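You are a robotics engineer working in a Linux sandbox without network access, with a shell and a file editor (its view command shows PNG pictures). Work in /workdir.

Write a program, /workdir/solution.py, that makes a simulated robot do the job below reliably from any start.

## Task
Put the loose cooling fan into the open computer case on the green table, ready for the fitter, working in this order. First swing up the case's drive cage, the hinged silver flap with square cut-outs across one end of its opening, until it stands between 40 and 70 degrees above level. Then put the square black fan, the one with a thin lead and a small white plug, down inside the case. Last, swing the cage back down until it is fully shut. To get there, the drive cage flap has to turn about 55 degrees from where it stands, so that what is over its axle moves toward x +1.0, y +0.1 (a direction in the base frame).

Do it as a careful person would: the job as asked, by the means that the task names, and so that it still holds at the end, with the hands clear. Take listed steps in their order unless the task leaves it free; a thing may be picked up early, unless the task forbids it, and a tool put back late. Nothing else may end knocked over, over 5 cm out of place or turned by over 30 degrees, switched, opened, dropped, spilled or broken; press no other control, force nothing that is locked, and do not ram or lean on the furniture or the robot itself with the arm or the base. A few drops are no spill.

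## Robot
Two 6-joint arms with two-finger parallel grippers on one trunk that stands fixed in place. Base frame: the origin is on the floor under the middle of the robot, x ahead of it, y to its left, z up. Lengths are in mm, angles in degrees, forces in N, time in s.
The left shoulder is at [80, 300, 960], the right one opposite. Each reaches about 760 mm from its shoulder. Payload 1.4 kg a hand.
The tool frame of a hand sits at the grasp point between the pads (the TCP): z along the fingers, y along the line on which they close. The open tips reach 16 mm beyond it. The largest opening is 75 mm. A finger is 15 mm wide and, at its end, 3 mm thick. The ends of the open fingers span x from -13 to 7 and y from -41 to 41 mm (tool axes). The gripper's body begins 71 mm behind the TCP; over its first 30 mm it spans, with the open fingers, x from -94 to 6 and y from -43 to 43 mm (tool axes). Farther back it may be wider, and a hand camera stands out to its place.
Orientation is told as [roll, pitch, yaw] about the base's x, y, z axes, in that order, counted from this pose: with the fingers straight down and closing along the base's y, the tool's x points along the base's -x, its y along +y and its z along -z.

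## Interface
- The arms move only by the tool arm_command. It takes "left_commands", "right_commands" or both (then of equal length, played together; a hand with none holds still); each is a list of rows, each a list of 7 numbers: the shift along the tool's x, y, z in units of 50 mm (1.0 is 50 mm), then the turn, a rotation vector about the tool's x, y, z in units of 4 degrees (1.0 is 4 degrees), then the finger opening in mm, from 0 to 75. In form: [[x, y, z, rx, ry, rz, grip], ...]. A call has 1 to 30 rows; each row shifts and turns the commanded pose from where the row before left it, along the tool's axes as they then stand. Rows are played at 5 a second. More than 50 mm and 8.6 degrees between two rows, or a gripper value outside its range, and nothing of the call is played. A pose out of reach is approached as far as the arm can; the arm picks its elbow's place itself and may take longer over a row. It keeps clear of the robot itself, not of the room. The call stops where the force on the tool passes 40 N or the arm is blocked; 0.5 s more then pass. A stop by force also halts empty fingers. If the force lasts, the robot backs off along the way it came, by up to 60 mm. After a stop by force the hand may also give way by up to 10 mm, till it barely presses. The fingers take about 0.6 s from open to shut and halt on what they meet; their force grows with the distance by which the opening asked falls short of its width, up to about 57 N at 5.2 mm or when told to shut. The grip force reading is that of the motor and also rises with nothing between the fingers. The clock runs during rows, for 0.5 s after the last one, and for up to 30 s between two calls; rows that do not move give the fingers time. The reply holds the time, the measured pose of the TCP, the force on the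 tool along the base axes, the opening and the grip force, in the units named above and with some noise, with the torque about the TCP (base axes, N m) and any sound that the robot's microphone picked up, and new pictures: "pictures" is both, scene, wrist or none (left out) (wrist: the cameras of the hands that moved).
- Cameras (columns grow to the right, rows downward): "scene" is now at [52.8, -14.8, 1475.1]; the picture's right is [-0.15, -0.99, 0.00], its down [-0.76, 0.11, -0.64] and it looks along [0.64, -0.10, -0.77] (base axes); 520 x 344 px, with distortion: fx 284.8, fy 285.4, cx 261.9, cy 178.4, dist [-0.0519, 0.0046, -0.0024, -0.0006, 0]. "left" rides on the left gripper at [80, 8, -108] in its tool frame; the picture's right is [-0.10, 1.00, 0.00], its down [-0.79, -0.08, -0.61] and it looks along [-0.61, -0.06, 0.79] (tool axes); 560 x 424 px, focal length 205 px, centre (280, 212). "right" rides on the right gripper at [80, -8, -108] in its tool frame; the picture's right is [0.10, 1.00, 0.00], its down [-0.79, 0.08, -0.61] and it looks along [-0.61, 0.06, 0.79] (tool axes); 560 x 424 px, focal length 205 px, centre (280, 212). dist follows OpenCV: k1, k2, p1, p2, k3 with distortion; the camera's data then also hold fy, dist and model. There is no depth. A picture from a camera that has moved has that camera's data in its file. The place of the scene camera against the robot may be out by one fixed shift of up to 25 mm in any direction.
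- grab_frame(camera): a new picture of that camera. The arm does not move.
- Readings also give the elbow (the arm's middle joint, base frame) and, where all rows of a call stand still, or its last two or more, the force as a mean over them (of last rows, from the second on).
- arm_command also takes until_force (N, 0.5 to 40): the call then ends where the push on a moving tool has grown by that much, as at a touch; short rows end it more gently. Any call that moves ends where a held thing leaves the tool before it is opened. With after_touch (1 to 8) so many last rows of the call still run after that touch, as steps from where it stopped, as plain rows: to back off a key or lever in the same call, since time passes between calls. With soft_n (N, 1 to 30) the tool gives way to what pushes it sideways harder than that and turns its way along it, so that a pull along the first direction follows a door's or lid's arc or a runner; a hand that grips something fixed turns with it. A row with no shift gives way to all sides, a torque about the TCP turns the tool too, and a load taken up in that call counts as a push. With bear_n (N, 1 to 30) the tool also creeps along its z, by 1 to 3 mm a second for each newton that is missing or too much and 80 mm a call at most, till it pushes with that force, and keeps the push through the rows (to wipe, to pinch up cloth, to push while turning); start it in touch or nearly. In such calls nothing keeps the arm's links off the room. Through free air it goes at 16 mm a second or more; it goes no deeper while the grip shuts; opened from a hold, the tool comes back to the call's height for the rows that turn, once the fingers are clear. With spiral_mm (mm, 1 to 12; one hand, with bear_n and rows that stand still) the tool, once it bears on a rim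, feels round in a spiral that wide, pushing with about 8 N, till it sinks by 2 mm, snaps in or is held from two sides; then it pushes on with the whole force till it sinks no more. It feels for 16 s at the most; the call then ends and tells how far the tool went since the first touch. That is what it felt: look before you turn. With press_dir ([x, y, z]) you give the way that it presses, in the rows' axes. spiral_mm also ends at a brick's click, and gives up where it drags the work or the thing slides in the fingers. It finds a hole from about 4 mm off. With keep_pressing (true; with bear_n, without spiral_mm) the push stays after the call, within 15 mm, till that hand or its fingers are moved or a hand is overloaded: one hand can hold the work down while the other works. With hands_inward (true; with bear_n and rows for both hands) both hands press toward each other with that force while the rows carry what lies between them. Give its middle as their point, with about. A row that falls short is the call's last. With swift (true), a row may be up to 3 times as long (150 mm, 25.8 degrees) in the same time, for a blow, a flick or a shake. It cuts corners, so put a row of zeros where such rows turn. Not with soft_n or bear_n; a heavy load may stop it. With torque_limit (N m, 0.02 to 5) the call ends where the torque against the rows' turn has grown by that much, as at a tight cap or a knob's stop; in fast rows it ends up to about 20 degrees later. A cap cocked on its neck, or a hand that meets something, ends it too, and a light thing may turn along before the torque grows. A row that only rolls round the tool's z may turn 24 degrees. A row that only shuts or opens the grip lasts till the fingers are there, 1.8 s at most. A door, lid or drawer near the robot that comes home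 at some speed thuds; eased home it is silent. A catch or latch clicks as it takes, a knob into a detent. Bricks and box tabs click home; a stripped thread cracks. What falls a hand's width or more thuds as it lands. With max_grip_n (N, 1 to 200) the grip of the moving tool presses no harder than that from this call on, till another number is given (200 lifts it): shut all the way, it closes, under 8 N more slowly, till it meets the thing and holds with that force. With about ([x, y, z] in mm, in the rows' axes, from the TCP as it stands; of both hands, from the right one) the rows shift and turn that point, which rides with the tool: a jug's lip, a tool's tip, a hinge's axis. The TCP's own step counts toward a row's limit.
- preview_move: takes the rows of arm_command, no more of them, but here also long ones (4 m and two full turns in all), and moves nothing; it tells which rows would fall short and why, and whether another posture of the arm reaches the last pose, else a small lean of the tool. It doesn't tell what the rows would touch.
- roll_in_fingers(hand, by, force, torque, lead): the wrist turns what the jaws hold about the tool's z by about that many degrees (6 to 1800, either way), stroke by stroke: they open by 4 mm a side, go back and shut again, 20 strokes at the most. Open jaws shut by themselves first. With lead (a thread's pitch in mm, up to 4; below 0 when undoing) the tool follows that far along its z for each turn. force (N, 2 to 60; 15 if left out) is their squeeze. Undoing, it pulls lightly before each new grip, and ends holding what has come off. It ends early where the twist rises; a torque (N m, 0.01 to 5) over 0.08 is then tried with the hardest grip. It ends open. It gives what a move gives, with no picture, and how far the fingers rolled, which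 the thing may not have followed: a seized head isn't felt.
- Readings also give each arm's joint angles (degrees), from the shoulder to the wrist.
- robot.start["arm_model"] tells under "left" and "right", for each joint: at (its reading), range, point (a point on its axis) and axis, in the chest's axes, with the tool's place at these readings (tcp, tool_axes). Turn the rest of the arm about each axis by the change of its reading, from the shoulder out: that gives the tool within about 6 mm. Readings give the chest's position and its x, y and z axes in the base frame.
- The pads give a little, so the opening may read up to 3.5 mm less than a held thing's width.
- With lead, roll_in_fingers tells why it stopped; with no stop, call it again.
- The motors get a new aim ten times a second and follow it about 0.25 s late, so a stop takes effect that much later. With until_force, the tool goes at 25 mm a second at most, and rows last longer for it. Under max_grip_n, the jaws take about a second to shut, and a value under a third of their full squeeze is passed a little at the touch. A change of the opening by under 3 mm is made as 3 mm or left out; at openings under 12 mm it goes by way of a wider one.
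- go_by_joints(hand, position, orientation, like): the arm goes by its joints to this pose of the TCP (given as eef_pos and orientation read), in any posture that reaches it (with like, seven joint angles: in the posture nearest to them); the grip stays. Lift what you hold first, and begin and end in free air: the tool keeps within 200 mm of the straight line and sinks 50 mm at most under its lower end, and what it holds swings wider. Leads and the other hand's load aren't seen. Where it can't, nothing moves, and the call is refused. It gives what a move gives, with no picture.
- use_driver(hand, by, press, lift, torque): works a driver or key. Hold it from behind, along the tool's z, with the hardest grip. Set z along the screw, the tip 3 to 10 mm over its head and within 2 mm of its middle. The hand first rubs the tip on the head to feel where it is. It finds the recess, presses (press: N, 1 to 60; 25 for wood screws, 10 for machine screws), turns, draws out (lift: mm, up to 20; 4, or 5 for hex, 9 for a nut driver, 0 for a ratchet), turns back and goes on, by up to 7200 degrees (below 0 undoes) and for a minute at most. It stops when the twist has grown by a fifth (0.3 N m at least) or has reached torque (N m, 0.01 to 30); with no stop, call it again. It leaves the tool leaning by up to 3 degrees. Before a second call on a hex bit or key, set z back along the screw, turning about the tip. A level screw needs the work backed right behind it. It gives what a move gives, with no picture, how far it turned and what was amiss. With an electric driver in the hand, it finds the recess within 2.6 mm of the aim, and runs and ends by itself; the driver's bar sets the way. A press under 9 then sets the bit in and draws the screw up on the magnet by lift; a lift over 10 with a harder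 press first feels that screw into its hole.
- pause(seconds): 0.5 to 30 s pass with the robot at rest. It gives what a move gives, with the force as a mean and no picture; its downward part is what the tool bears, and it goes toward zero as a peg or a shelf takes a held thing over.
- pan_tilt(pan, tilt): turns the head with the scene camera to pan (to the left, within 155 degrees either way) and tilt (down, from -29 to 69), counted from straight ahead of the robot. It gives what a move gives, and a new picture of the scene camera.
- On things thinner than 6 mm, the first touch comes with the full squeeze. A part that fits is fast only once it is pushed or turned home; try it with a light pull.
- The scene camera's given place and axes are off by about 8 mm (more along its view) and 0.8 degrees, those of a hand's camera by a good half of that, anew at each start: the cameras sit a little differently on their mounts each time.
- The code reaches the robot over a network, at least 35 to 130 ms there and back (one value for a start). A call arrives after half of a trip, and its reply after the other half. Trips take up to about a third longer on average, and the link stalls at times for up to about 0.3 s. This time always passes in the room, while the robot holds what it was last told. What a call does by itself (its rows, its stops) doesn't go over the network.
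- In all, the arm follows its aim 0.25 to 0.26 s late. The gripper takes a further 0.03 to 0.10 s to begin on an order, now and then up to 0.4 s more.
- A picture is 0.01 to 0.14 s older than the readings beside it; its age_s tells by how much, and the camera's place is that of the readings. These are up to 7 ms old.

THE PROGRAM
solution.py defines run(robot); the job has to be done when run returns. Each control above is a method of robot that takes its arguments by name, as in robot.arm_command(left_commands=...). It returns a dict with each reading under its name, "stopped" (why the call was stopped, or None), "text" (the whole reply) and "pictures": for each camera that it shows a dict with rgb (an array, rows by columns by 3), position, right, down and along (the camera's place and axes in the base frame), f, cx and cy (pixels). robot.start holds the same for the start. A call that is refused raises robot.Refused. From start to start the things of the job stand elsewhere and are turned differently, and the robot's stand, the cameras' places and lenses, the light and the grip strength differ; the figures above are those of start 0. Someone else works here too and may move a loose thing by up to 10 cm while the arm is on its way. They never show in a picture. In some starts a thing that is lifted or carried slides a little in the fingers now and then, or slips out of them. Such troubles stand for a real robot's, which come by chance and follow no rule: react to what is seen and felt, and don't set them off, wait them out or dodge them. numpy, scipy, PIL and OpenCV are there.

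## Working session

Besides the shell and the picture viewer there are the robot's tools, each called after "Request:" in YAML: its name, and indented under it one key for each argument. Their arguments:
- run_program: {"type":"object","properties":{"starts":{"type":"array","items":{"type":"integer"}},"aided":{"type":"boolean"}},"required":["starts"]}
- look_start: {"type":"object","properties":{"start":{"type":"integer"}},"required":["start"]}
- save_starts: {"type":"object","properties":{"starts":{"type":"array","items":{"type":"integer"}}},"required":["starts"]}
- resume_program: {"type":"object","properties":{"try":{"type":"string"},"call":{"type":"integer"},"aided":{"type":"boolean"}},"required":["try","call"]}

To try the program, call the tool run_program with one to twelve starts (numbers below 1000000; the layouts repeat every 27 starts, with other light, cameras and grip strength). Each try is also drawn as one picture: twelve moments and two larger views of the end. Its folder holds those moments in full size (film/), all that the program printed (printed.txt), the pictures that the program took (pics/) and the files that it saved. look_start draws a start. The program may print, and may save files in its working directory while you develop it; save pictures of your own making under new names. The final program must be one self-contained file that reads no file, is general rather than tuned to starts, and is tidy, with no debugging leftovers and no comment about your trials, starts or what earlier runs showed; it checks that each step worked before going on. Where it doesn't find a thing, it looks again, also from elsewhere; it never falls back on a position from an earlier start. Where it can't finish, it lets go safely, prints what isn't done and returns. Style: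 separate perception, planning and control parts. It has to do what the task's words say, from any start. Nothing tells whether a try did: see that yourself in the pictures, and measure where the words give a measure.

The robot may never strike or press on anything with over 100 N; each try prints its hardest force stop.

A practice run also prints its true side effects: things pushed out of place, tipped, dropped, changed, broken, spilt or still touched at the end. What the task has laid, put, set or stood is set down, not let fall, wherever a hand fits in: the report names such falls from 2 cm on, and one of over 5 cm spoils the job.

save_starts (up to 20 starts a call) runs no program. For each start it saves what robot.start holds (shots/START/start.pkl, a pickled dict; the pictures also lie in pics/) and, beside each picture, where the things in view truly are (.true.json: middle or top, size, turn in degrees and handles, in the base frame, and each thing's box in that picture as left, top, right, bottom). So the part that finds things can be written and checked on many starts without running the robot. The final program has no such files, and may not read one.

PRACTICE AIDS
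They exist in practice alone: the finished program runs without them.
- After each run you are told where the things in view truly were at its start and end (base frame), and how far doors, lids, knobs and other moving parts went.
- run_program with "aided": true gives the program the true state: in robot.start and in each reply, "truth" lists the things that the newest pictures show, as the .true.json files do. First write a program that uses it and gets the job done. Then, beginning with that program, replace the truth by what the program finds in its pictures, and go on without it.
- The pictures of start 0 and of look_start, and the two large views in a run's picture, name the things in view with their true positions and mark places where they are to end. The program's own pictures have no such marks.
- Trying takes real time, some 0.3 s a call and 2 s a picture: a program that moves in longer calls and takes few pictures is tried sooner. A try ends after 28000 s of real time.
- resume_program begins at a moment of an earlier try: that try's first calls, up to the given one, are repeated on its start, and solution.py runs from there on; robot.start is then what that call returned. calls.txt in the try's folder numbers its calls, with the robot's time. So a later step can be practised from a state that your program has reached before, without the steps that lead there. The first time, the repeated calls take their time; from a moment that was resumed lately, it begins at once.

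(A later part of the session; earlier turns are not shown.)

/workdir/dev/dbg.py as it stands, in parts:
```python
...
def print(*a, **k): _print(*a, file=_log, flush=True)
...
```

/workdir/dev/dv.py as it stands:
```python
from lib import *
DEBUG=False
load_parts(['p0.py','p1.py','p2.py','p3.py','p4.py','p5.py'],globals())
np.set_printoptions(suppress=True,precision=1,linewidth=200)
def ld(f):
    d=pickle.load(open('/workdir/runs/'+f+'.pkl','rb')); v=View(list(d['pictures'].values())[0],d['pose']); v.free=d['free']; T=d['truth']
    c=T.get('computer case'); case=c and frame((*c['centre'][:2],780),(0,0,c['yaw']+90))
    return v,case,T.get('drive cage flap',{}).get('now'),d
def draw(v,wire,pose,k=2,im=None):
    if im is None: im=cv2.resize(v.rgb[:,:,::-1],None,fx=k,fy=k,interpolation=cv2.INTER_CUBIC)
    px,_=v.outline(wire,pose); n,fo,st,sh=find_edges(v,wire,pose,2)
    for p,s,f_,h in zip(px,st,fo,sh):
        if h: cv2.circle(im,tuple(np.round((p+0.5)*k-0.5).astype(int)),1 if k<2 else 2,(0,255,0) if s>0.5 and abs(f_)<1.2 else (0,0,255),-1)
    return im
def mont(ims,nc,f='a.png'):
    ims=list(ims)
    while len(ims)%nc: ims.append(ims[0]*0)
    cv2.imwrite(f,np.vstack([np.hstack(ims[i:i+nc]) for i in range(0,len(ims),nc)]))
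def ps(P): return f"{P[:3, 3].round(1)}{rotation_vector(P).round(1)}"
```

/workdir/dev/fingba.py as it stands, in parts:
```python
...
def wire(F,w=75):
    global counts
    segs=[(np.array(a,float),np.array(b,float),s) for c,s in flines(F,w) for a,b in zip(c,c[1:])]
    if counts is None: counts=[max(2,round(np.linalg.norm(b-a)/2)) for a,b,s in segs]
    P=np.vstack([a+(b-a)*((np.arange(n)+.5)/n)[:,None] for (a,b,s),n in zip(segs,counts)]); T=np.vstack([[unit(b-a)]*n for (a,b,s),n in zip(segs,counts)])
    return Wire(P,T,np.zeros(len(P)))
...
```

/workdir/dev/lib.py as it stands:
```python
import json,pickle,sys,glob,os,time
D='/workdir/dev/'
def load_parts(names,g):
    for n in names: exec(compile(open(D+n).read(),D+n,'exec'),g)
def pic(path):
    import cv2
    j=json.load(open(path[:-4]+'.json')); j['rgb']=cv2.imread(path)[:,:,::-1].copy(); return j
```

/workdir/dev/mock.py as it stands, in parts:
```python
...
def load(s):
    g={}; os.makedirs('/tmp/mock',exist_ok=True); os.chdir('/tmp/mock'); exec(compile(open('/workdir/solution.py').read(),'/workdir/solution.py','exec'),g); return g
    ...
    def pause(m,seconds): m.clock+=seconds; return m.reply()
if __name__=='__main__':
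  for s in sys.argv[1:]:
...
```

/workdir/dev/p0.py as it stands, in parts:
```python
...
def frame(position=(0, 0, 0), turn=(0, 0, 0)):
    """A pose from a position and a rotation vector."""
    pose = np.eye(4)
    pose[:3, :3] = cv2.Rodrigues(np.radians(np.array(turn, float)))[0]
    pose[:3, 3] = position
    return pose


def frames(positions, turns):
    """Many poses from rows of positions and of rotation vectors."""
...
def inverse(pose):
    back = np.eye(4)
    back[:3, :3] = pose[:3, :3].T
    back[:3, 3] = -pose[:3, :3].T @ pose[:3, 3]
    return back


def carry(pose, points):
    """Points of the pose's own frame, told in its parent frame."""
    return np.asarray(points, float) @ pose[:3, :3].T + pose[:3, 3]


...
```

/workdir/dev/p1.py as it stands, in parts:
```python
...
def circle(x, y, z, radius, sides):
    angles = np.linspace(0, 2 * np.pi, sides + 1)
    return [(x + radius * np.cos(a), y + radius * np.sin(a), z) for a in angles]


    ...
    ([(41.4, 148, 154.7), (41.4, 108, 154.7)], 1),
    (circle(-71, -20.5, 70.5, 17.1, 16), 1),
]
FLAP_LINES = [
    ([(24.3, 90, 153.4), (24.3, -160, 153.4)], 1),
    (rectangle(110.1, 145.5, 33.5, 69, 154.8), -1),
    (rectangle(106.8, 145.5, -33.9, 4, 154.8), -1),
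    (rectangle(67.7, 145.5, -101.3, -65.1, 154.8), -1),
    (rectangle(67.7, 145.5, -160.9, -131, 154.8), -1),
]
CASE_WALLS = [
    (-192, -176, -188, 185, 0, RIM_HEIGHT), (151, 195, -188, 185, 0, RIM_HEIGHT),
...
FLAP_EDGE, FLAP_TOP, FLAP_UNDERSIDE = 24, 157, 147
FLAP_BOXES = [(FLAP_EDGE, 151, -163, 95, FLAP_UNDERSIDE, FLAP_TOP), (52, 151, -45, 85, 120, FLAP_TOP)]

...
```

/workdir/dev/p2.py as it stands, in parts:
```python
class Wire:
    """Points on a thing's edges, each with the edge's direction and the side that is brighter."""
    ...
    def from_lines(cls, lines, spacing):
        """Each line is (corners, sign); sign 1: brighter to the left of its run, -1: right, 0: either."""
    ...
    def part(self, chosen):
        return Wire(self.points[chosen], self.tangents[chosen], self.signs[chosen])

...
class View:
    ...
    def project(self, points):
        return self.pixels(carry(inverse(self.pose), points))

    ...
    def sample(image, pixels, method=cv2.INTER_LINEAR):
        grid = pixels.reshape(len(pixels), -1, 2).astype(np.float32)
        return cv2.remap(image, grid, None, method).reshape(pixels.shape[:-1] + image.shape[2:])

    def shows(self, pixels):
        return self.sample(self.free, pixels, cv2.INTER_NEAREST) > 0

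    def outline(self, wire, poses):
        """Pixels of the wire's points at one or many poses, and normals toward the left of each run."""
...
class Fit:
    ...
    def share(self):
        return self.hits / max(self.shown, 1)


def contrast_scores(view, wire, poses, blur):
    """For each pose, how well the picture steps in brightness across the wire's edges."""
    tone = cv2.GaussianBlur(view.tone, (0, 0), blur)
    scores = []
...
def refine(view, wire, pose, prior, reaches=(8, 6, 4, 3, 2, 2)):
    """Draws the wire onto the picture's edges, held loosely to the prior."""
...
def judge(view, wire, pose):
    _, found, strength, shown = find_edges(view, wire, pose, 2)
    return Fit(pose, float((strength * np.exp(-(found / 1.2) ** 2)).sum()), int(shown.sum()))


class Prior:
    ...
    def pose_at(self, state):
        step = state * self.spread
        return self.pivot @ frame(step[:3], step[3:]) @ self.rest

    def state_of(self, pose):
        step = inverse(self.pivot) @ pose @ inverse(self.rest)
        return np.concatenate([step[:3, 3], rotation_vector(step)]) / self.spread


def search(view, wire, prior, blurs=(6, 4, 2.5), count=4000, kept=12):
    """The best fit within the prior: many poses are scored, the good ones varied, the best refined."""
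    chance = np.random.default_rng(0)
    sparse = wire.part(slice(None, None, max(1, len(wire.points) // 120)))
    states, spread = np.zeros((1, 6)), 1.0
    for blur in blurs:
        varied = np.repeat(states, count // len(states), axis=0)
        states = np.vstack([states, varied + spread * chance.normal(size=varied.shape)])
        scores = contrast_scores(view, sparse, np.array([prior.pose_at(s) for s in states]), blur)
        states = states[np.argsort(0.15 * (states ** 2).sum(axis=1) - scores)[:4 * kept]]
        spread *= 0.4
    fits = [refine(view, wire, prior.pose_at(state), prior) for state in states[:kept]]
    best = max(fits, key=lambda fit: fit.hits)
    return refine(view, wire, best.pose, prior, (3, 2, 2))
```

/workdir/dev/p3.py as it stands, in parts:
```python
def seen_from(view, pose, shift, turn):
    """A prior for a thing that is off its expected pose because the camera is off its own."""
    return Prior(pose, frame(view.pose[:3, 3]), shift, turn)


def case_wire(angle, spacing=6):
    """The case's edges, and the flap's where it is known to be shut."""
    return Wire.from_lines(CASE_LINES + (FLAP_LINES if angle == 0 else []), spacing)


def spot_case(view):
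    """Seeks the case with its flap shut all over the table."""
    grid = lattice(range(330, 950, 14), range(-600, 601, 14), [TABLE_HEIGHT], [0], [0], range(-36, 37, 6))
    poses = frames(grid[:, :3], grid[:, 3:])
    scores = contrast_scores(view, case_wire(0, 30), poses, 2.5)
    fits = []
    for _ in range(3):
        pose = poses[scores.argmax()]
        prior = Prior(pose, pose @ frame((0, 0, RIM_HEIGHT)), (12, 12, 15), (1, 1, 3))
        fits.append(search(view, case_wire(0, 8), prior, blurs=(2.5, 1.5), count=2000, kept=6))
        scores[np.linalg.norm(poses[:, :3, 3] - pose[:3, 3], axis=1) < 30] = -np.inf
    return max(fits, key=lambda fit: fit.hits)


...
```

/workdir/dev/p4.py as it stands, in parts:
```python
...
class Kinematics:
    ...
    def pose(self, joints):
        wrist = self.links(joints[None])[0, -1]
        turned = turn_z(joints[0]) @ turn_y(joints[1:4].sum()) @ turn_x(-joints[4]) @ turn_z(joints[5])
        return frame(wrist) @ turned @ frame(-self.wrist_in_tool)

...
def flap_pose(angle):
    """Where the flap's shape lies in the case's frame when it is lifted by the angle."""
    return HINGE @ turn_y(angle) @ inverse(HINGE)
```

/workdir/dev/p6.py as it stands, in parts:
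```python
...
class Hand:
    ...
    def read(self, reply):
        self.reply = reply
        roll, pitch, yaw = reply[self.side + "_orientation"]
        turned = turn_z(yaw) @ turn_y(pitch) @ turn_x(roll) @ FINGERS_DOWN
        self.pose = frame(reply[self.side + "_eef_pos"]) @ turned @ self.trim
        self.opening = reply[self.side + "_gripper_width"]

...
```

View /workdir/dev/a.png

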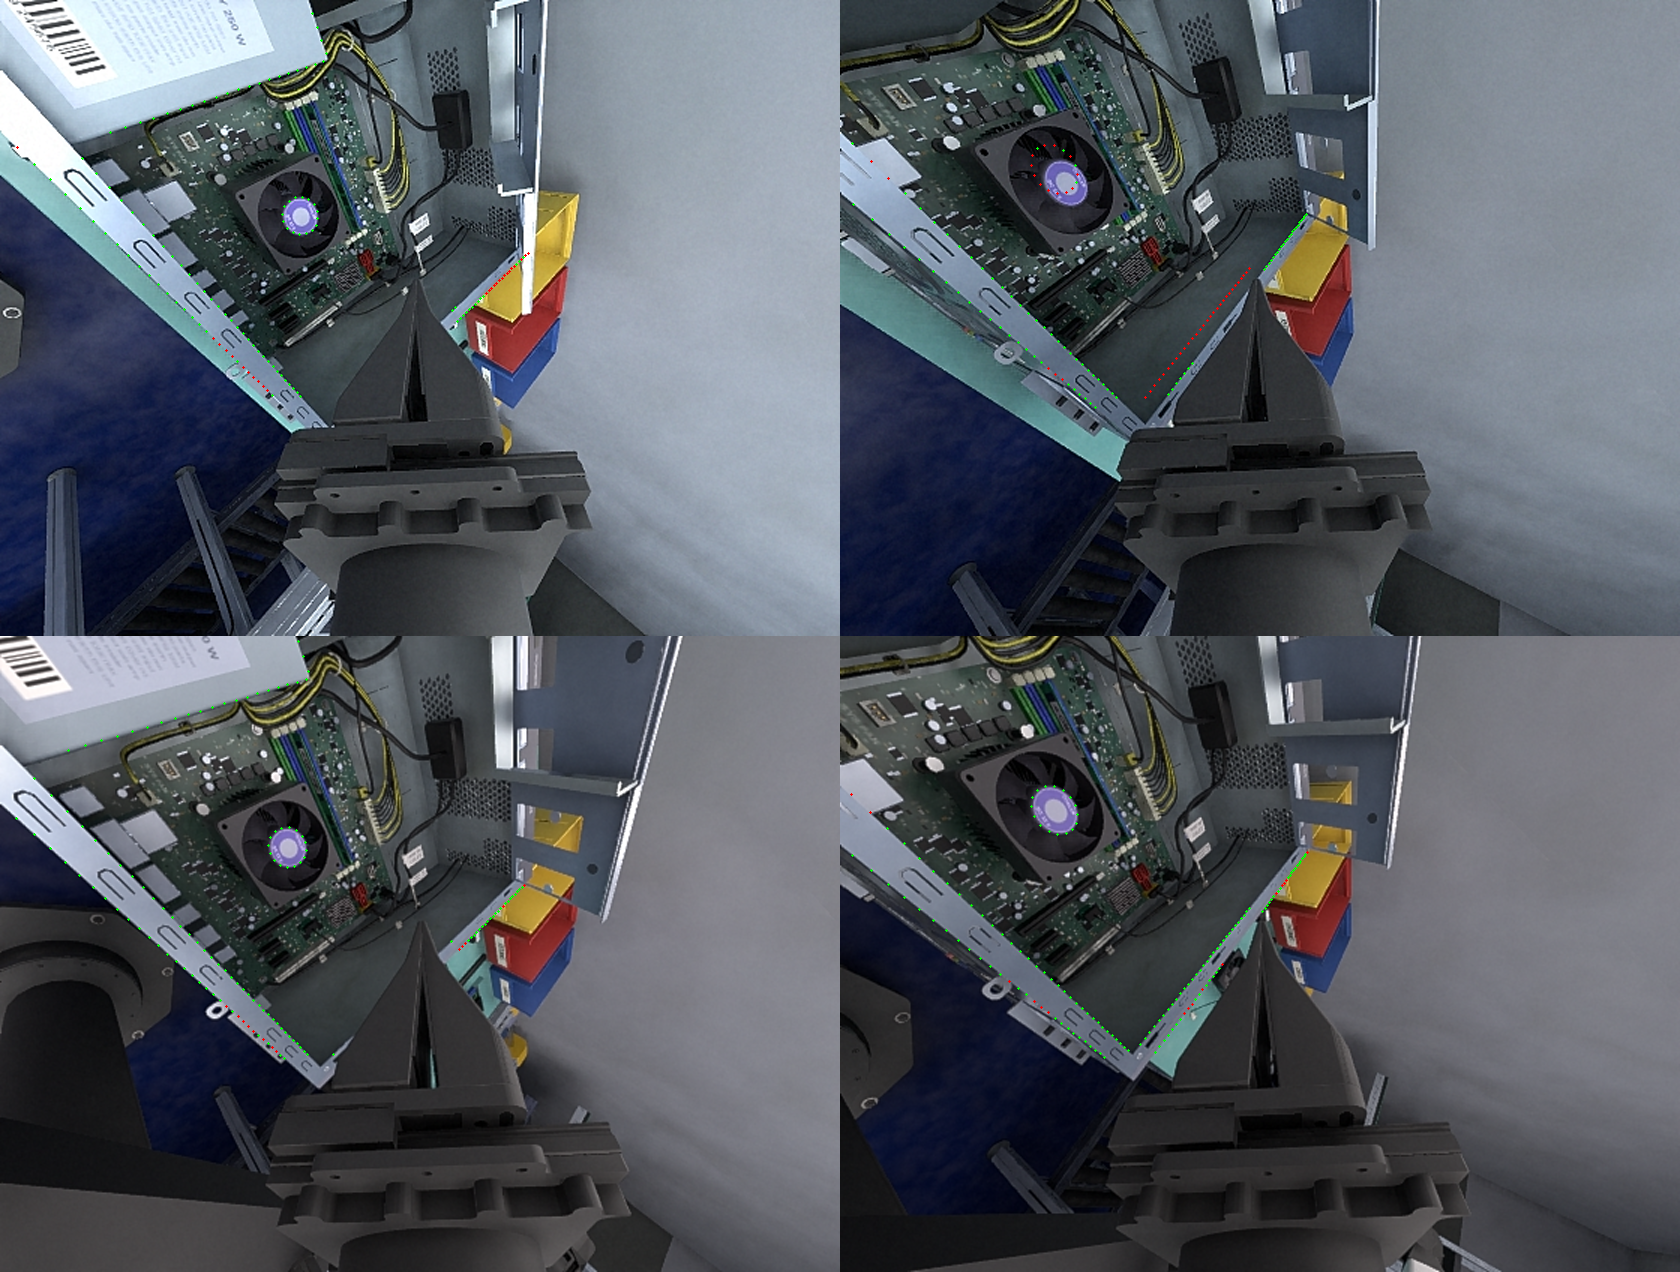

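```bash
cd /workdir/dev; python3 - <<'E'
s=open('p2.py').read()
old=s[s.index('def search('):]
new='''def distinct(outlines, scores, apart, count):
    """The best-scoring outlines that lie at least so many pixels from each better one."""
    left, chosen = np.argsort(-scores), []
    while len(left) and len(chosen) < count:
        chosen.append(left[0])
        left = left[np.abs(outlines[left] - outlines[left[0]]).mean(axis=1) > apart]
    return chosen


def search(view, wire, prior, blurs=(6, 4, 2.5), count=4000, kept=16):
    """The best fit within the prior: many poses are scored, the good ones varied, the best refined."""
    chance = np.random.default_rng(0)
    sparse = wire.part(slice(None, None, max(1, len(wire.points) // 150)))
    pixels, normals = view.outline(sparse, prior.pose_at(np.zeros(6)))
    marks = view.shows(pixels)
    if marks.sum() < 10:
        return Fit(prior.pose_at(np.zeros(6)), 0, 0)
    states, spread = np.zeros((1, 6)), 1.0
    for blur in blurs:
        varied = np.repeat(states, count // len(states), axis=0)
        states = np.vstack([states, varied + spread * chance.normal(size=varied.shape)])
        poses = prior.poses_at(states)
        scores = contrast_scores(view, sparse, poses, blur) - 0.15 * (states ** 2).sum(axis=1)
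        offsets = (view.outline(sparse.part(marks), poses)[0] * normals[marks]).sum(axis=2)
        states = states[distinct(offsets, scores, 0.5 * blur, 3 * kept)]
        spread *= 0.4
    fits = [refine(view, wire, prior.pose_at(state), prior) for state in states[:kept]]
    best = max(fits, key=lambda fit: fit.hits)
    return refine(view, wire, best.pose, prior, (3, 2, 2))


'''
s=s.replace(old,new)
s=s.replace('''    def state_of(self, pose):''','''    def poses_at(self, states):
        steps = states * self.spread
        return self.pivot @ frames(steps[:, :3], steps[:, 3:]) @ self.rest

    def state_of(self, pose):''')
open('p2.py','w').write(s)
E
cat > t9.py <<'E'
from dv import *
fs=[f'014_start{s}/v{i:02d}' for s in (20,17) for i in range(1,16)]+[f'013_start{s}/v{i:02d}' for s in (8,6,15) for i in (2,3,4,6,10)]
ref={}
for f in fs:
    v,case,a,d=ld(f); a=0 if abs(a)<0.3 else a
    v.pose=d['tool']@frame(turn=(0,0,0))@inverse(d['tool'])@v.pose
    t=time.time(); fts=[search(v,case_wire(a),seen_from(v,case,sh,tu),count=6000,kept=24) for sh,tu in ((8,2),(16,4))]
    ft=max(fts,key=lambda x:x.hits); ref[f]=ft.pose; print(f,a,[round(x.share,2) for x in fts],ft.shown,ps(inverse(case)@ft.pose),'%.1f'%(time.time()-t))
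pickle.dump(ref,open('ref.pkl','wb'))
E
python3 t9.py
```

```text
014_start20/v01 0 [0.87, 0.87] 291 [ 20.6 -14.2  22.4][ 1.8 -4.  -5.2] 3.2
014_start20/v02 0 [0.88, 0.88] 251 [ -3.1 -11.6  19.2][-0.2  0.1  0. ] 3.0
014_start20/v03 0 [0.83, 0.83] 203 [-3.8 -4.1 23. ][ 0.9 -0.4 -0.3] 2.8
014_start20/v04 12.4 [0.8, 0.8] 132 [ -0.4 -19.9  15.2][-1.1  0.1 -1.7] 2.4
014_start20/v05 12.4 [0.64, 0.64] 156 [-4.   0.9  9.9][ 0.1  0.6 -0.2] 2.6
014_start20/v06 37.9 [0.73, 0.79] 132 [ 1.8 -4.6 11.3][ 3.6 -0.1 -1.7] 2.5
014_start20/v07 37.9 [0.63, 0.62] 133 [ -1.8 -16.7   8.2][-1.7  0.1 -0.6] 2.6
014_start20/v08 58.0 [0.81, 0.81] 131 [ -1.6 -29.4   7. ][-1.8  0.5 -0.9] 2.5
014_start20/v09 58.0 [0.62, 0.52] 132 [ -1.1 -18.8   8.4][-1.5  0.  -0.8] 2.7
014_start20/v10 56.2 [0.81, 0.81] 130 [ -4.8 -39.7   2.9][-3.8  1.1 -0.8] 2.3
014_start20/v11 56.2 [0.6, 0.6] 124 [ -1.4 -25.9   7.5][-2.5  0.1 -1.2] 2.8
014_start20/v12 4.7 [0.71, 0.83] 130 [ -4.2 -51.8  10.3][-8.7  0.9 -0.7] 2.3
014_start20/v13 4.7 [0.44, 0.47] 158 [-2.6 14.6  8.8][-0.7  0.3 -0.9] 2.5
014_start20/v14 0 [0.87, 0.87] 286 [-19.8 -53.1  13.5][-10.1   4.6   0.3] 3.1
014_start20/v15 0 [0.89, 0.89] 260 [ -3.2 -13.5  19.4][-0.4  0.2 -1.1] 2.8
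014_start17/v01 0 [0.91, 0.91] 274 [6.4 5.  2.5][ 2.2 -0.7 -1.5] 2.7
014_start17/v02 0 [0.88, 0.88] 294 [ 2.9 -2.7  2.5][-0.6 -0.1  0.9] 3.1
014_start17/v03 0 [0.84, 0.84] 192 [ 2.2 -0.9  4.4][ 0.1 -0.1  0.9] 2.4
014_start17/v04 26.9 [0.81, 0.81] 140 [3.1 0.7 1.5][0.1 0.1 0.4] 2.6
014_start17/v05 26.9 [0.8, 0.81] 151 [ 3.2 -1.9  2.4][-0.4 -0.1  0.6] 2.6
014_start17/v06 50.3 [0.82, 0.81] 140 [2.7 2.6 1.7][0.3 0.1 0.6] 2.3
014_start17/v07 50.3 [0.84, 0.84] 130 [  8.9 -19.4   2.5][-3.5 -1.2 -0.1] 2.4
014_start17/v08 78.7 [0.85, 0.85] 137 [2.6 0.5 1.4][-0.1  0.2  0.7] 2.3
014_start17/v09 78.7 [0.81, 0.81] 151 [ 3.1 -2.   2.5][-0.4 -0.1  0.7] 2.8
014_start17/v10 55.1 [0.83, 0.83] 138 [2.3 2.4 1.5][0.3 0.2 0.5] 2.3
014_start17/v11 55.1 [0.81, 0.81] 150 [ 3.6 -1.7  2.4][-0.4 -0.2  0.7] 2.5
014_start17/v12 7.8 [0.85, 0.85] 138 [2.3 2.6 1.3][0.4 0.2 0.6] 2.5
014_start17/v13 7.8 [0.81, 0.81] 155 [ 3.7 -2.1  2.3][-0.5 -0.2  0.6] 2.8
014_start17/v14 3.0 [0.81, 0.81] 139 [2.8 2.5 2.1][0.3 0.2 0.6] 2.7
014_start17/v15 3.0 [0.81, 0.82] 165 [16.9 -1.9  8.2][-0.5 -2.8  0.7] 2.6
013_start8/v02 0 [0.84, 0.84] 245 [4.1 0.2 0.9][ 0.5 -0.7 -1.4] 2.7
013_start8/v03 0 [0.82, 0.82] 217 [ 1.9 -1.8  2.9][-0.1  0.1  0.3] 2.5
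013_start8/v04 0 [0.85, 0.85] 156 [2.4 0.1 2. ][0.  0.1 0.2] 2.6
013_start8/v06 51.5 [0.74, 0.75] 97 [ 7.5 -3.6  5.4][-0.4 -2.8 -0.2] 2.2
013_start8/v10 0 [0.84, 0.85] 147 [ 5.6  2.  11.3][-1.6 -1.2  0.6] 2.4
013_start6/v02 0 [0.89, 0.89] 207 [-0.4 11.6 -5.2][ 3.7  1.4 -0.5] 2.5
013_start6/v03 0 [0.86, 0.86] 189 [ 5.9 -4.7 -3.1][-0.3  0.3 -0.2] 2.3
013_start6/v04 0 [0.85, 0.85] 162 [ 5.1 -3.  -2.4][0.2 0.3 0.7] 2.1
013_start6/v06 48.5 [0.46, 0.41] 82 [ 37.7 -26.3  -1.5][-1.7 -1.   4.7] 1.5
013_start6/v10 0 [0.88, 0.88] 109 [18.3 -6.6  9.5][ 1.3 -2.1 -2.5] 1.9
013_start15/v02 0 [0.83, 0.83] 192 [-1.7 -4.8  1.9][-0.5 -0.1  2.6] 2.4
013_start15/v03 0 [0.82, 0.81] 195 [-1.5 -4.2  3.5][-0.  -0.3  0.3] 2.2
013_start15/v04 0 [0.76, 0.77] 176 [-0.6 -1.2  1.8][ 0.3 -0.1  0.9] 2.2
013_start15/v06 46.4 [0.75, 0.76] 81 [ 5.9 -7.2  8.7][-0.8 -2.8 -2.5] 1.7
013_start15/v10 0 [0.87, 0.86] 106 [-4.2 -1.9 17.6][-0.5 -1.  -0.4] 2.0
```

```bash
cd /workdir/dev; cat > t10.py <<'E'
from dv import *
ref=pickle.load(open('ref.pkl','rb'))
def rect(f,P,x0,x1,y0,y1,k):
    v,_,a,d=ld(f); gx,gy=np.meshgrid(np.arange(x1,x0,-1/k),np.arange(y1,y0,-1/k),indexing='ij')
    px=v.project(carry(ref[f]@P,np.stack([gx,gy,0*gx],-1))); im=v.sample(v.rgb[:,:,::-1].copy(),px,cv2.INTER_CUBIC)
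    im=np.clip(255*(im/255.)**0.7,0,255).astype(np.uint8)
    for x in range(-200,201,20):
        if x0<x<x1: r=int((x1-x)*k); cv2.line(im,(0,r),(8,r),(0,255,255),1); cv2.putText(im,str(x),(10,r+4),0,0.35,(0,255,255),1)
    for y in range(-200,201,20):
        if y0<y<y1: c=int((y1-y)*k); cv2.line(im,(c,0),(c,8),(0,255,255),1); cv2.putText(im,str(y),(c-10,20),0,0.35,(0,255,255),1)
    return im
if __name__=='__main__':
    fs=['014_start17/v01','014_start17/v09','013_start8/v02','013_start6/v03']
    ims=[rect(f,frame((0,0,73)),-130,-10,-80,40,3.3) for f in fs]
    ims2=[cv2.resize(rect(f,frame((0,0,22)),-140,100,-150,90,1.65),ims[0].shape[1::-1]) for f in fs]
    mont(ims+ims2,4)
E
python3 t10.py
```

```text
(no output)
```

View /workdir/dev/a.png

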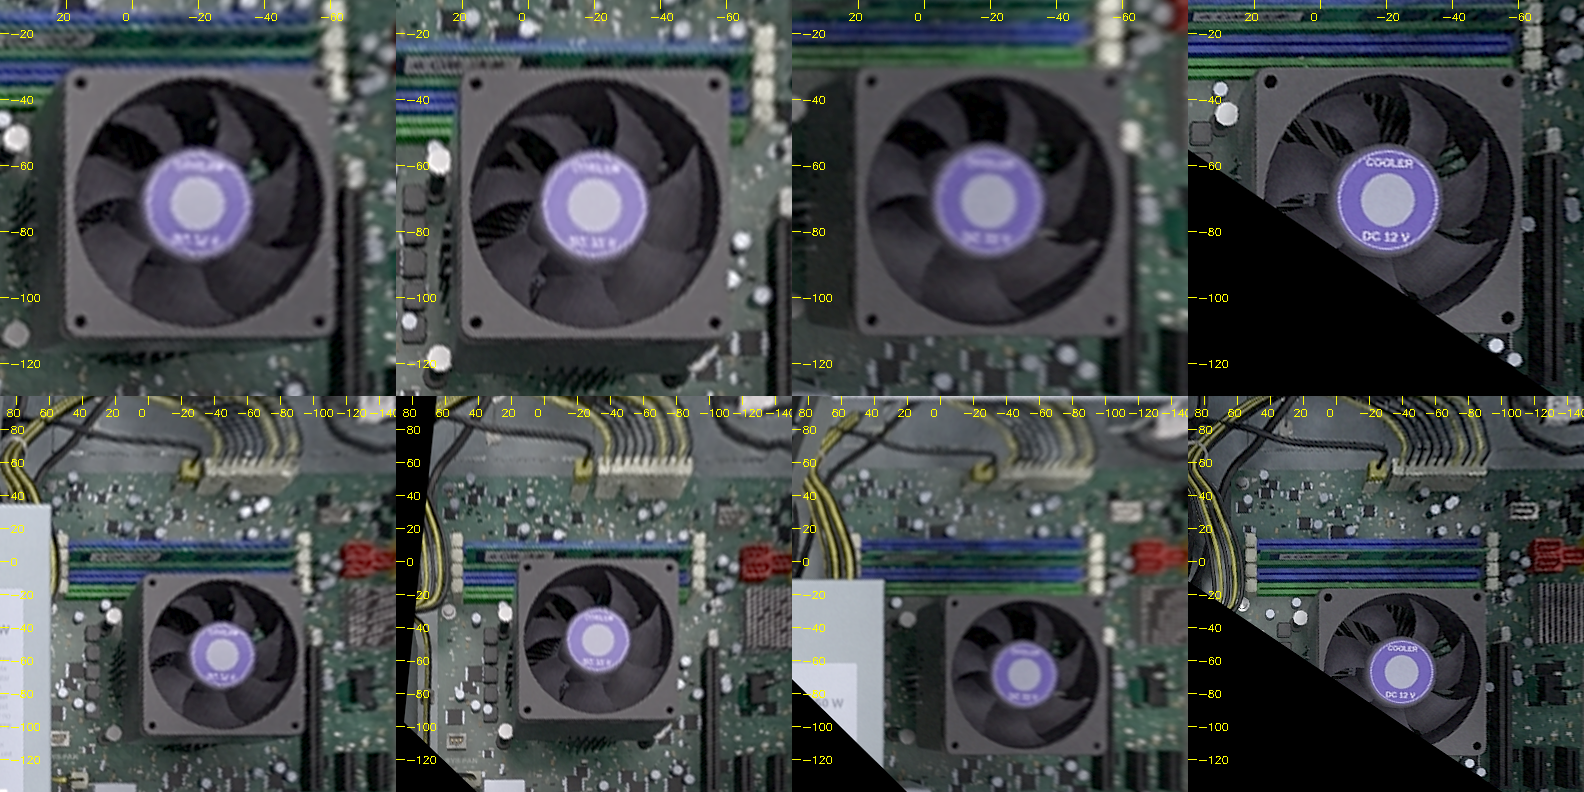

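```bash
cd /workdir/dev; python3 - <<'E'
from t10 import *
ims=[]
for f,a in (('014_start17/v08',78.7),('014_start17/v09',78.7),('014_start17/v11',55.1)):
    for z in (155,126):
        ims.append(rect(f,flap_pose(a)@frame((0,0,z)),0,170,-175,110,2.8))
mont(ims,2)
E
```

```text
(no output)
```

View /workdir/dev/a.png

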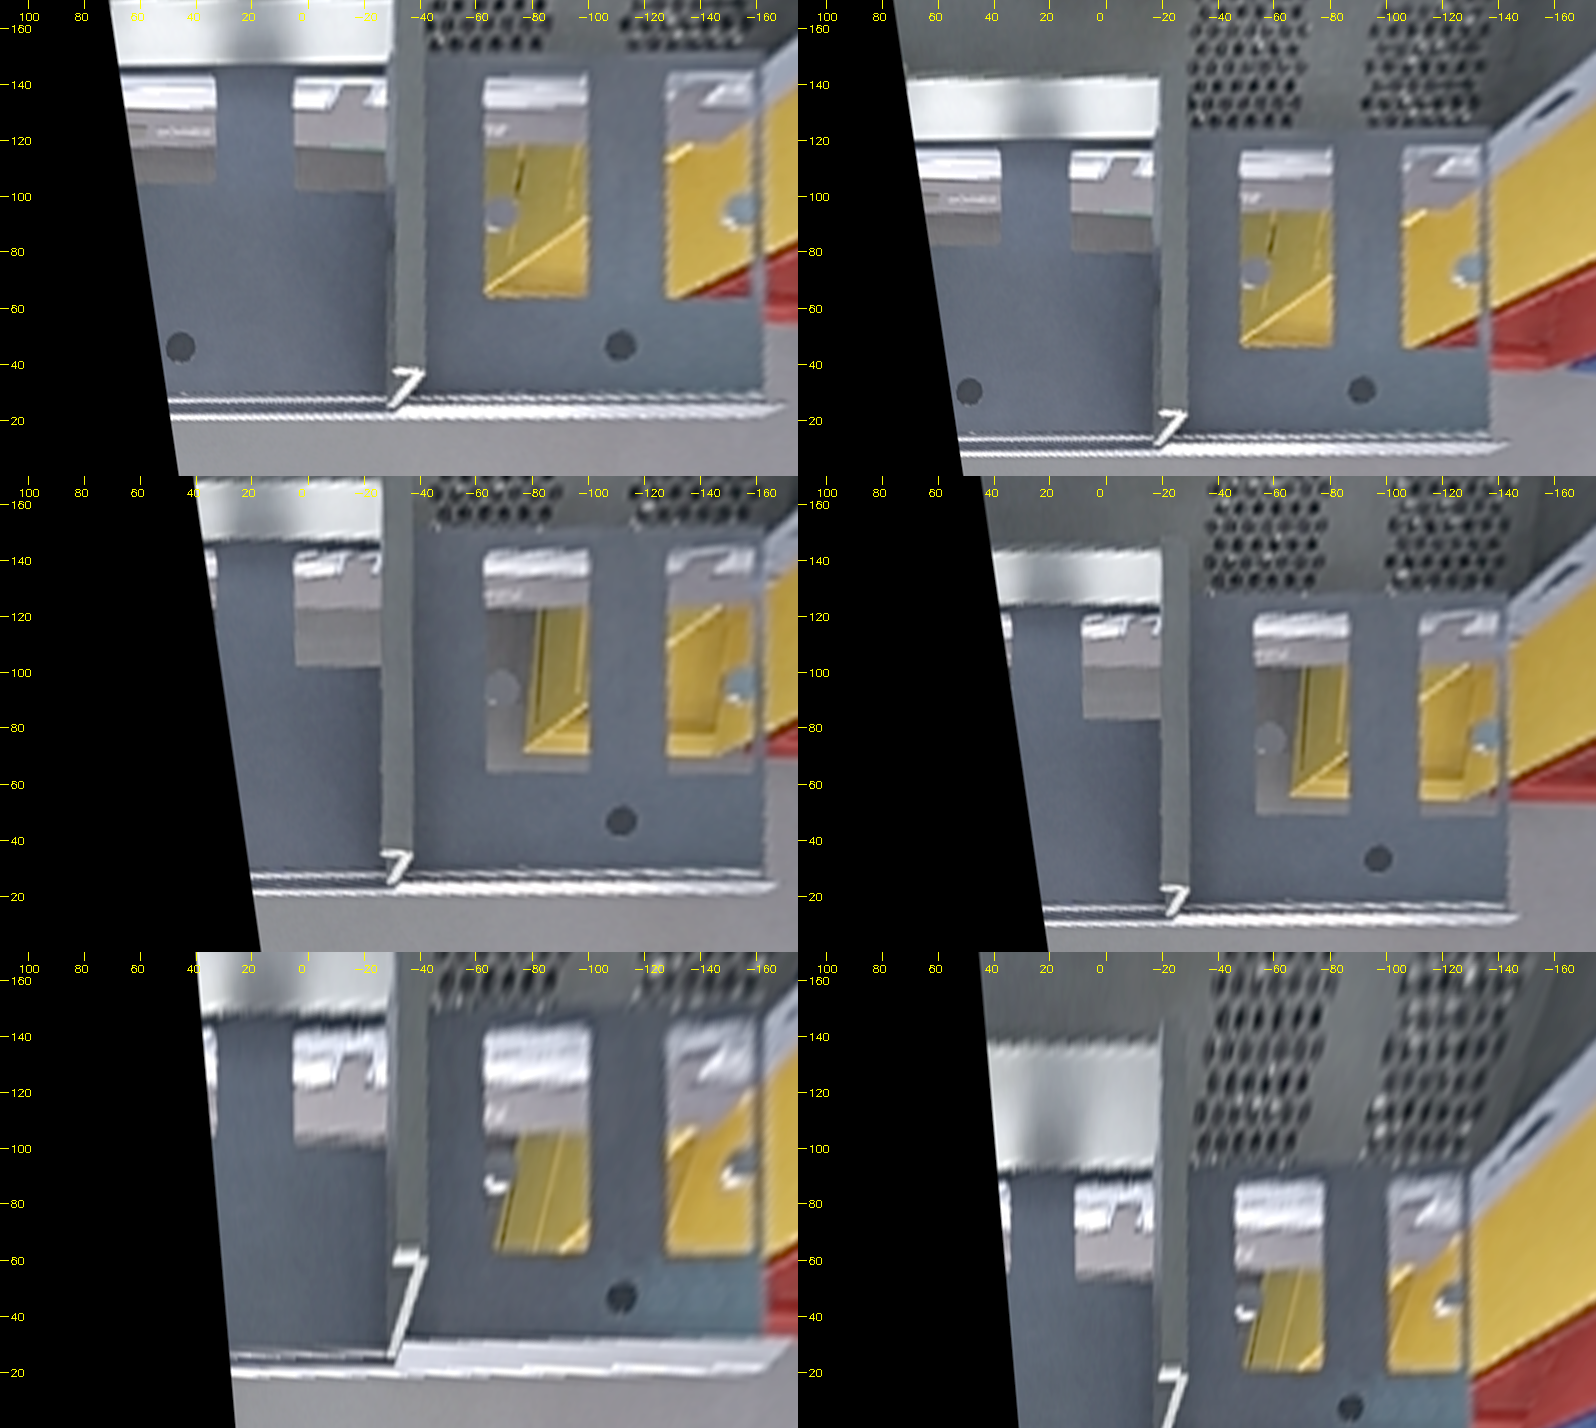

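```bash
cd /workdir/dev; python3 - <<'E'
s=open('p1.py').read()
s=s.replace("    (circle(-71, -20.5, 70.5, 17.1, 16), 1),\n","    (circle(-71, -20.5, 70.5, 17.1, 24), 1),\n    (circle(-71, -20.5, 70.5, 8.6, 12), 1),\n    (circle(-71, -20.5, 73, 38, 32), -1),\n")
s=s.replace("(52, 151, -45, 85, 120, FLAP_TOP)]","(22, 151, -32, 90, 124, FLAP_TOP)]")
open('p1.py','w').write(s)
s=open('p2.py').read()
s=s.replace('''        return self.hits / max(self.shown, 1)
''','''        return self.hits / max(self.shown, 1)

    @property
    def merit(self):
        return self.hits - 0.4 * self.shown
''').replace("best = max(fits, key=lambda fit: fit.hits)","best = max(fits, key=lambda fit: fit.merit)")
open('p2.py','w').write(s)
s=open('p3.py').read()
s=s.replace("return max(fits, key=lambda fit: fit.hits)","return max(fits, key=lambda fit: fit.merit)")
open('p3.py','w').write(s)
E
cat > t9.py <<'E'
from dv import *
fs=[f'014_start{s}/v{i:02d}' for s in (20,17) for i in range(1,16)]+[f'013_start{s}/v{i:02d}' for s in (8,6,15) for i in (2,3,4,6,10)]
ref={}; res=[]
for f in fs:
    v,case,a,d=ld(f); a=0 if abs(a)<0.3 else a
    fts=[search(v,case_wire(a),seen_from(v,case,sh,tu),count=6000,kept=24) for sh,tu in ((8,2),(16,4))]
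    ft=max(fts,key=lambda x:x.merit); ft=refine(v,case_wire(a),ft.pose,seen_from(v,ft.pose,20,4),(3,2,2,2)); ref[f]=ft.pose; print(f,a,[round(x.share,2) for x in fts],round(ft.share,2),ft.shown,ps(inverse(d['tool'])@ft.pose) if 0 else '')
pickle.dump(ref,open('ref.pkl','wb'))
E
python3 t9.py | awk '{printf "%s | ", $0; if (NR%3==0) print ""}'
cat > t11.py <<'E'
from dv import *
ref=pickle.load(open('ref.pkl','rb'))
from scipy.optimize import minimize
data=[(ld(f)[0],ref[f]) for f in ref if '014' in f or 'v02' in f]
for name,p0,n,sg in (('hub',(-71,-20.5,70.5,17.1),24,1),('disc',(-71,-20.5,70.5,8.6),12,1),('ring',(-71,-20.5,73,38),32,-1)):
    def sc(p): 
        W=Wire.from_lines([(circle(*p,n),sg)],20); fs=[judge(v,W,P) for v,P in data]; return -sum(f.hits for f in fs)/sum(f.shown for f in fs)
    r=minimize(sc,p0,method='Nelder-Mead',options=dict(initial_simplex=np.vstack([p0,p0+np.eye(4)]),maxfev=120)); print(name,sc(p0),r.fun,r.x)
E
python3 t11.py
```

```text
014_start20/v01 0 [0.87, 0.88] 0.88 343  | 014_start20/v02 0 [0.87, 0.88] 0.88 303  | 014_start20/v03 0 [0.81, 0.81] 0.82 251  | 
014_start20/v04 12.4 [0.83, 0.83] 0.83 184  | 014_start20/v05 12.4 [0.82, 0.82] 0.82 169  | 014_start20/v06 37.9 [0.77, 0.8] 0.81 183  | 
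014_start20/v07 37.9 [0.77, 0.77] 0.77 152  | 014_start20/v08 58.0 [0.82, 0.82] 0.82 182  | 014_start20/v09 58.0 [0.78, 0.79] 0.79 149  | 
014_start20/v10 56.2 [0.82, 0.83] 0.83 182  | 014_start20/v11 56.2 [0.69, 0.77] 0.78 146  | 014_start20/v12 4.7 [0.84, 0.85] 0.85 182  | 
014_start20/v13 4.7 [0.76, 0.78] 0.78 143  | 014_start20/v14 0 [0.88, 0.87] 0.88 338  | 014_start20/v15 0 [0.88, 0.88] 0.88 312  | 
014_start17/v01 0 [0.91, 0.91] 0.91 326  | 014_start17/v02 0 [0.87, 0.87] 0.87 346  | 014_start17/v03 0 [0.84, 0.84] 0.84 240  | 
014_start17/v04 26.9 [0.84, 0.84] 0.84 191  | 014_start17/v05 26.9 [0.81, 0.81] 0.8 203  | 014_start17/v06 50.3 [0.84, 0.84] 0.84 192  | 
014_start17/v07 50.3 [0.85, 0.85] 0.85 181  | 014_start17/v08 78.7 [0.87, 0.87] 0.87 189  | 014_start17/v09 78.7 [0.82, 0.82] 0.82 203  | 
014_start17/v10 55.1 [0.85, 0.85] 0.85 189  | 014_start17/v11 55.1 [0.81, 0.81] 0.82 203  | 014_start17/v12 7.8 [0.87, 0.87] 0.87 190  | 
014_start17/v13 7.8 [0.82, 0.83] 0.83 207  | 014_start17/v14 3.0 [0.84, 0.84] 0.84 191  | 014_start17/v15 3.0 [0.82, 0.82] 0.82 215  | 
013_start8/v02 0 [0.85, 0.85] 0.85 297  | 013_start8/v03 0 [0.82, 0.82] 0.82 259  | 013_start8/v04 0 [0.84, 0.84] 0.84 180  | 
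013_start8/v06 51.5 [0.81, 0.81] 0.81 149  | 013_start8/v10 0 [0.86, 0.86] 0.86 199  | 013_start6/v02 0 [0.87, 0.87] 0.87 260  | 
013_start6/v03 0 [0.84, 0.84] 0.84 232  | 013_start6/v04 0 [0.84, 0.85] 0.84 204  | 013_start6/v06 48.5 [0.4, 0.44] 0.43 99  | 
013_start6/v10 0 [0.86, 0.85] 0.86 149  | 013_start15/v02 0 [0.82, 0.82] 0.83 244  | 013_start15/v03 0 [0.81, 0.81] 0.81 245  | 
013_start15/v04 0 [0.76, 0.77] 0.77 227  | 013_start15/v06 46.4 [0.79, 0.8] 0.81 132  | 013_start15/v10 0 [0.82, 0.82] 0.82 158  | 
hub -0.8178390458994853 -0.9070742986313203 [-70.9 -20.7  71.   16.6]
disc -0.8313796345536848 -0.9299909838252295 [-70.8 -20.9  70.8   8.4]
ring -0.923224988282928 -0.9764988953031115 [-70.9 -20.8  72.   38.4]
```

```bash
cd /workdir/dev; python3 - <<'E'
s=open('p1.py').read()
s=s.replace("circle(-71, -20.5, 70.5, 17.1, 24)","circle(-71, -20.7, 71, 16.6, 24)").replace("circle(-71, -20.5, 70.5, 8.6, 12)","circle(-71, -20.7, 71, 8.4, 12)").replace("circle(-71, -20.5, 73, 38, 32)","circle(-71, -20.7, 72, 38.4, 32)")
open('p1.py','w').write(s)
E
cat > t12.py <<'E'
from dv import *
ref=pickle.load(open('ref.pkl','rb')); del ref['013_start6/v06']
from scipy.optimize import minimize
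data=[(ld(f)[0],ref[f]@flap_pose(ld(f)[2])) for f in ref if ld(f)[2]>20]
for name,mk,p0,sg in (('top',lambda p:[(p[0],90,p[1]),(p[0],-160,p[1])],(23,157),-1),('top0',lambda p:[(p[0],90,p[1]),(p[0],-160,p[1])],(23,157),0),('lip',lambda p:[(p[0],-35,p[1]),(p[0],-160,p[1])],(23,147),1),('lip2',lambda p:[(p[0],70,p[1]),(p[0],-20,p[1])],(23,153),1),
   ('traywall',lambda p:[(26,p[0],p[1]),(120,p[0],p[1])],(-20,126),0),('trayend',lambda p:[(p[0],p[1],128),(p[0],p[1],152)],(22,-30),0),('end',lambda p:[(26,p[0],p[1]),(120,p[0],p[1])],(-163,155),0)):
    def sc(p,each=False): 
        W=Wire.from_lines([(mk(p),sg)],4); fs=[judge(v,W,P) for v,P in data]
        return [round(f.share,1) for f in fs] if each else -sum(f.hits for f in fs)/sum(f.shown for f in fs)
    r=minimize(sc,p0,method='Nelder-Mead',options=dict(initial_simplex=np.vstack([p0,p0+np.eye(2)*1.5]),maxfev=60)); print(name,round(sc(p0),2),round(r.fun,2),r.x,sc(r.x,1))
print([ld(f)[2] for f in ref if ld(f)[2]>20])
E
python3 t12.py
```

```text
top -0.34 -0.77 [ 22.6 158.7] [0.9, 0.4, 0.8, 0.7, 0.8, 0.6, 0.5, 0.9, 0.9, 0.9, 0.7, 0.7, 0.9, 0.9, 0.8, 0.9]
top0 -0.61 -0.78 [ 23.2 158.9] [0.9, 0.4, 0.9, 0.8, 0.8, 0.6, 0.6, 0.9, 0.9, 0.9, 0.6, 0.8, 0.9, 0.8, 0.8, 0.9]
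lip -0.58 -0.86 [ 22.  147.7] [0.9, 0.6, 1.0, 0.8, 0.9, 0.7, 0.9, 0.9, 1.0, 0.9, 0.9, 1.0, 1.0, 0.9, 0.6, 0.7]
lip2 -0.32 -0.73 [ 28.8 156.6] [0.6, 0.1, 0.9, 0.9, 0.8, 0.9, 0.4, 1.0, 0.6, 0.9, 1.0, 0.9, 0.7, 0.9, 0.6, 0.9]
traywall -0.53 -0.68 [-21.1 128.1] [0.8, 0.5, 0.7, 0.9, 0.7, 0.6, 0.6, 0.5, 0.6, 0.8, 0.6, 0.9, 0.7, 0.7, 0.5, 0.8]
trayend -0.56 -0.66 [ 20.3 -27.7] [0.9, 0.3, 0.4, 0.7, 1.0, 0.1, 0.6, 0.8, 0.4, 1.0, 0.9, 0.7, 0.5, 1.0, 0.3, 0.8]
end -0.59 -0.67 [-166.7  157.4] [0.3, 0.5, 0.8, 0.9, 0.8, 0.7, 0.8, 0.9, 0.7, 0.8, 0.6, 0.7, 0.8, 0.8, 0.3, 0.4]
[37.9, 37.9, 58.0, 58.0, 56.2, 56.2, 26.9, 26.9, 50.3, 50.3, 78.7, 78.7, 55.1, 55.1, 51.5, 46.4]
```

```bash
cd /workdir/dev; python3 - <<'E'
s=open('p1.py').read()
s=s.replace("CASE_WALLS = [","""RAISED_FLAP_LINES = [
    ([(22.6, 90, 158.7), (22.6, -160, 158.7)], -1),
    ([(22, -35, 147.7), (22, -160, 147.7)], 1),
    ([(26, -21, 128), (120, -21, 128)], 0),
]
CASE_WALLS = [""")
open('p1.py','w').write(s)
E
cat >> p3.py <<'E'
def measure_flap(view, case):
    """The flap's angle and the share of its edges that the view bears out."""
    fits = {}
    for lines, angles in ((FLAP_LINES, np.arange(-1, 20, 0.5)), (RAISED_FLAP_LINES, np.arange(20, 96, 0.5))):
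        wire = Wire.from_lines(lines, 5)
        fits.update({angle: judge(view, wire, case @ flap_pose(angle)) for angle in angles})
    angle = max(fits, key=lambda angle: fits[angle].merit)
    return angle, fits[angle].share


E
python3 - <<'E'
from dv import *
ref=pickle.load(open('ref.pkl','rb')); del ref['013_start6/v06']
W1=Wire.from_lines(FLAP_LINES,5);W2=Wire.from_lines(RAISED_FLAP_LINES,5)
for f in ref:
    v,_,a,d=ld(f)
    if f.startswith('013') and not f.endswith(('06','10')): continue
    ft=refine(v,case_wire(55),ref[f],seen_from(v,ref[f],10,2),(3,2,2)); m,sh=measure_flap(v,ft.pose)
    oth=max([judge(v,W1 if x<20 else W2,ft.pose@flap_pose(x)).share,x] for x in np.arange(0,95,0.5) if abs(x-a)>7)
    print(f[4:],'true',a,'meas',m,round(sh,2),'next',round(oth[0],2),oth[1],end=' | ' if f.endswith(('1','3','5','7','9')) else '\n')
E
```

```text
start20/v01 true -0.0 meas 0.0 0.9 next 0.43 35.0 | start20/v02 true -0.0 meas 0.0 0.94 next 0.45 29.5
start20/v03 true -0.0 meas 0.0 0.82 next 0.33 20.5 | start20/v04 true 12.4 meas 13.0 0.86 next 0.41 31.5
start20/v05 true 12.4 meas 13.0 0.85 next 0.5 29.5 | start20/v06 true 37.9 meas 38.0 0.86 next 0.31 30.0
start20/v07 true 37.9 meas 37.5 0.69 next 0.31 26.5 | start20/v08 true 58.0 meas 58.0 0.82 next 0.35 35.0
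start20/v09 true 58.0 meas 58.0 0.84 next 0.32 29.5 | start20/v10 true 56.2 meas 56.0 0.77 next 0.35 31.5
start20/v11 true 56.2 meas 56.0 0.81 next 0.31 9.0 | start20/v12 true 4.7 meas 5.0 0.87 next 0.43 35.0
start20/v13 true 4.7 meas 5.0 0.93 next 0.43 13.0 | start20/v14 true 0.0 meas 0.0 0.91 next 0.44 31.0
start20/v15 true 0.0 meas 0.0 0.94 next 0.42 30.0 | start17/v01 true -0.0 meas 0.0 0.91 next 0.42 30.0 | start17/v02 true -0.0 meas 0.0 0.92 next 0.44 30.5
start17/v03 true -0.0 meas 0.0 0.79 next 0.32 8.5 | start17/v04 true 26.9 meas 27.0 0.66 next 0.35 34.0
start17/v05 true 26.9 meas 27.0 0.85 next 0.24 10.0 | start17/v06 true 50.3 meas 50.0 0.8 next 0.39 27.0
start17/v07 true 50.3 meas 50.0 0.82 next 0.3 20.0 | start17/v08 true 78.7 meas 79.0 0.86 next 0.37 28.0
start17/v09 true 78.7 meas 79.0 0.86 next 0.3 30.5 | start17/v10 true 55.1 meas 55.0 0.89 next 0.38 34.5
start17/v11 true 55.1 meas 55.0 0.9 next 0.32 30.5 | start17/v12 true 7.8 meas 8.0 0.86 next 0.44 17.0
start17/v13 true 7.8 meas 8.5 0.87 next 0.43 15.0 | start17/v14 true 3.0 meas 3.5 0.89 next 0.43 13.5
start17/v15 true 3.0 meas 3.5 0.91 next 0.43 13.0 | start8/v06 true 51.5 meas 52.0 0.79 next 0.23 73.0
start8/v10 true -0.0 meas 0.0 0.75 next 0.49 34.5
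start6/v10 true -0.0 meas -0.5 0.79 next 0.61 32.0
start15/v06 true 46.4 meas 46.5 0.82 next 0.3 21.0
start15/v10 true -0.0 meas 0.0 0.55 next 0.56 32.0
```

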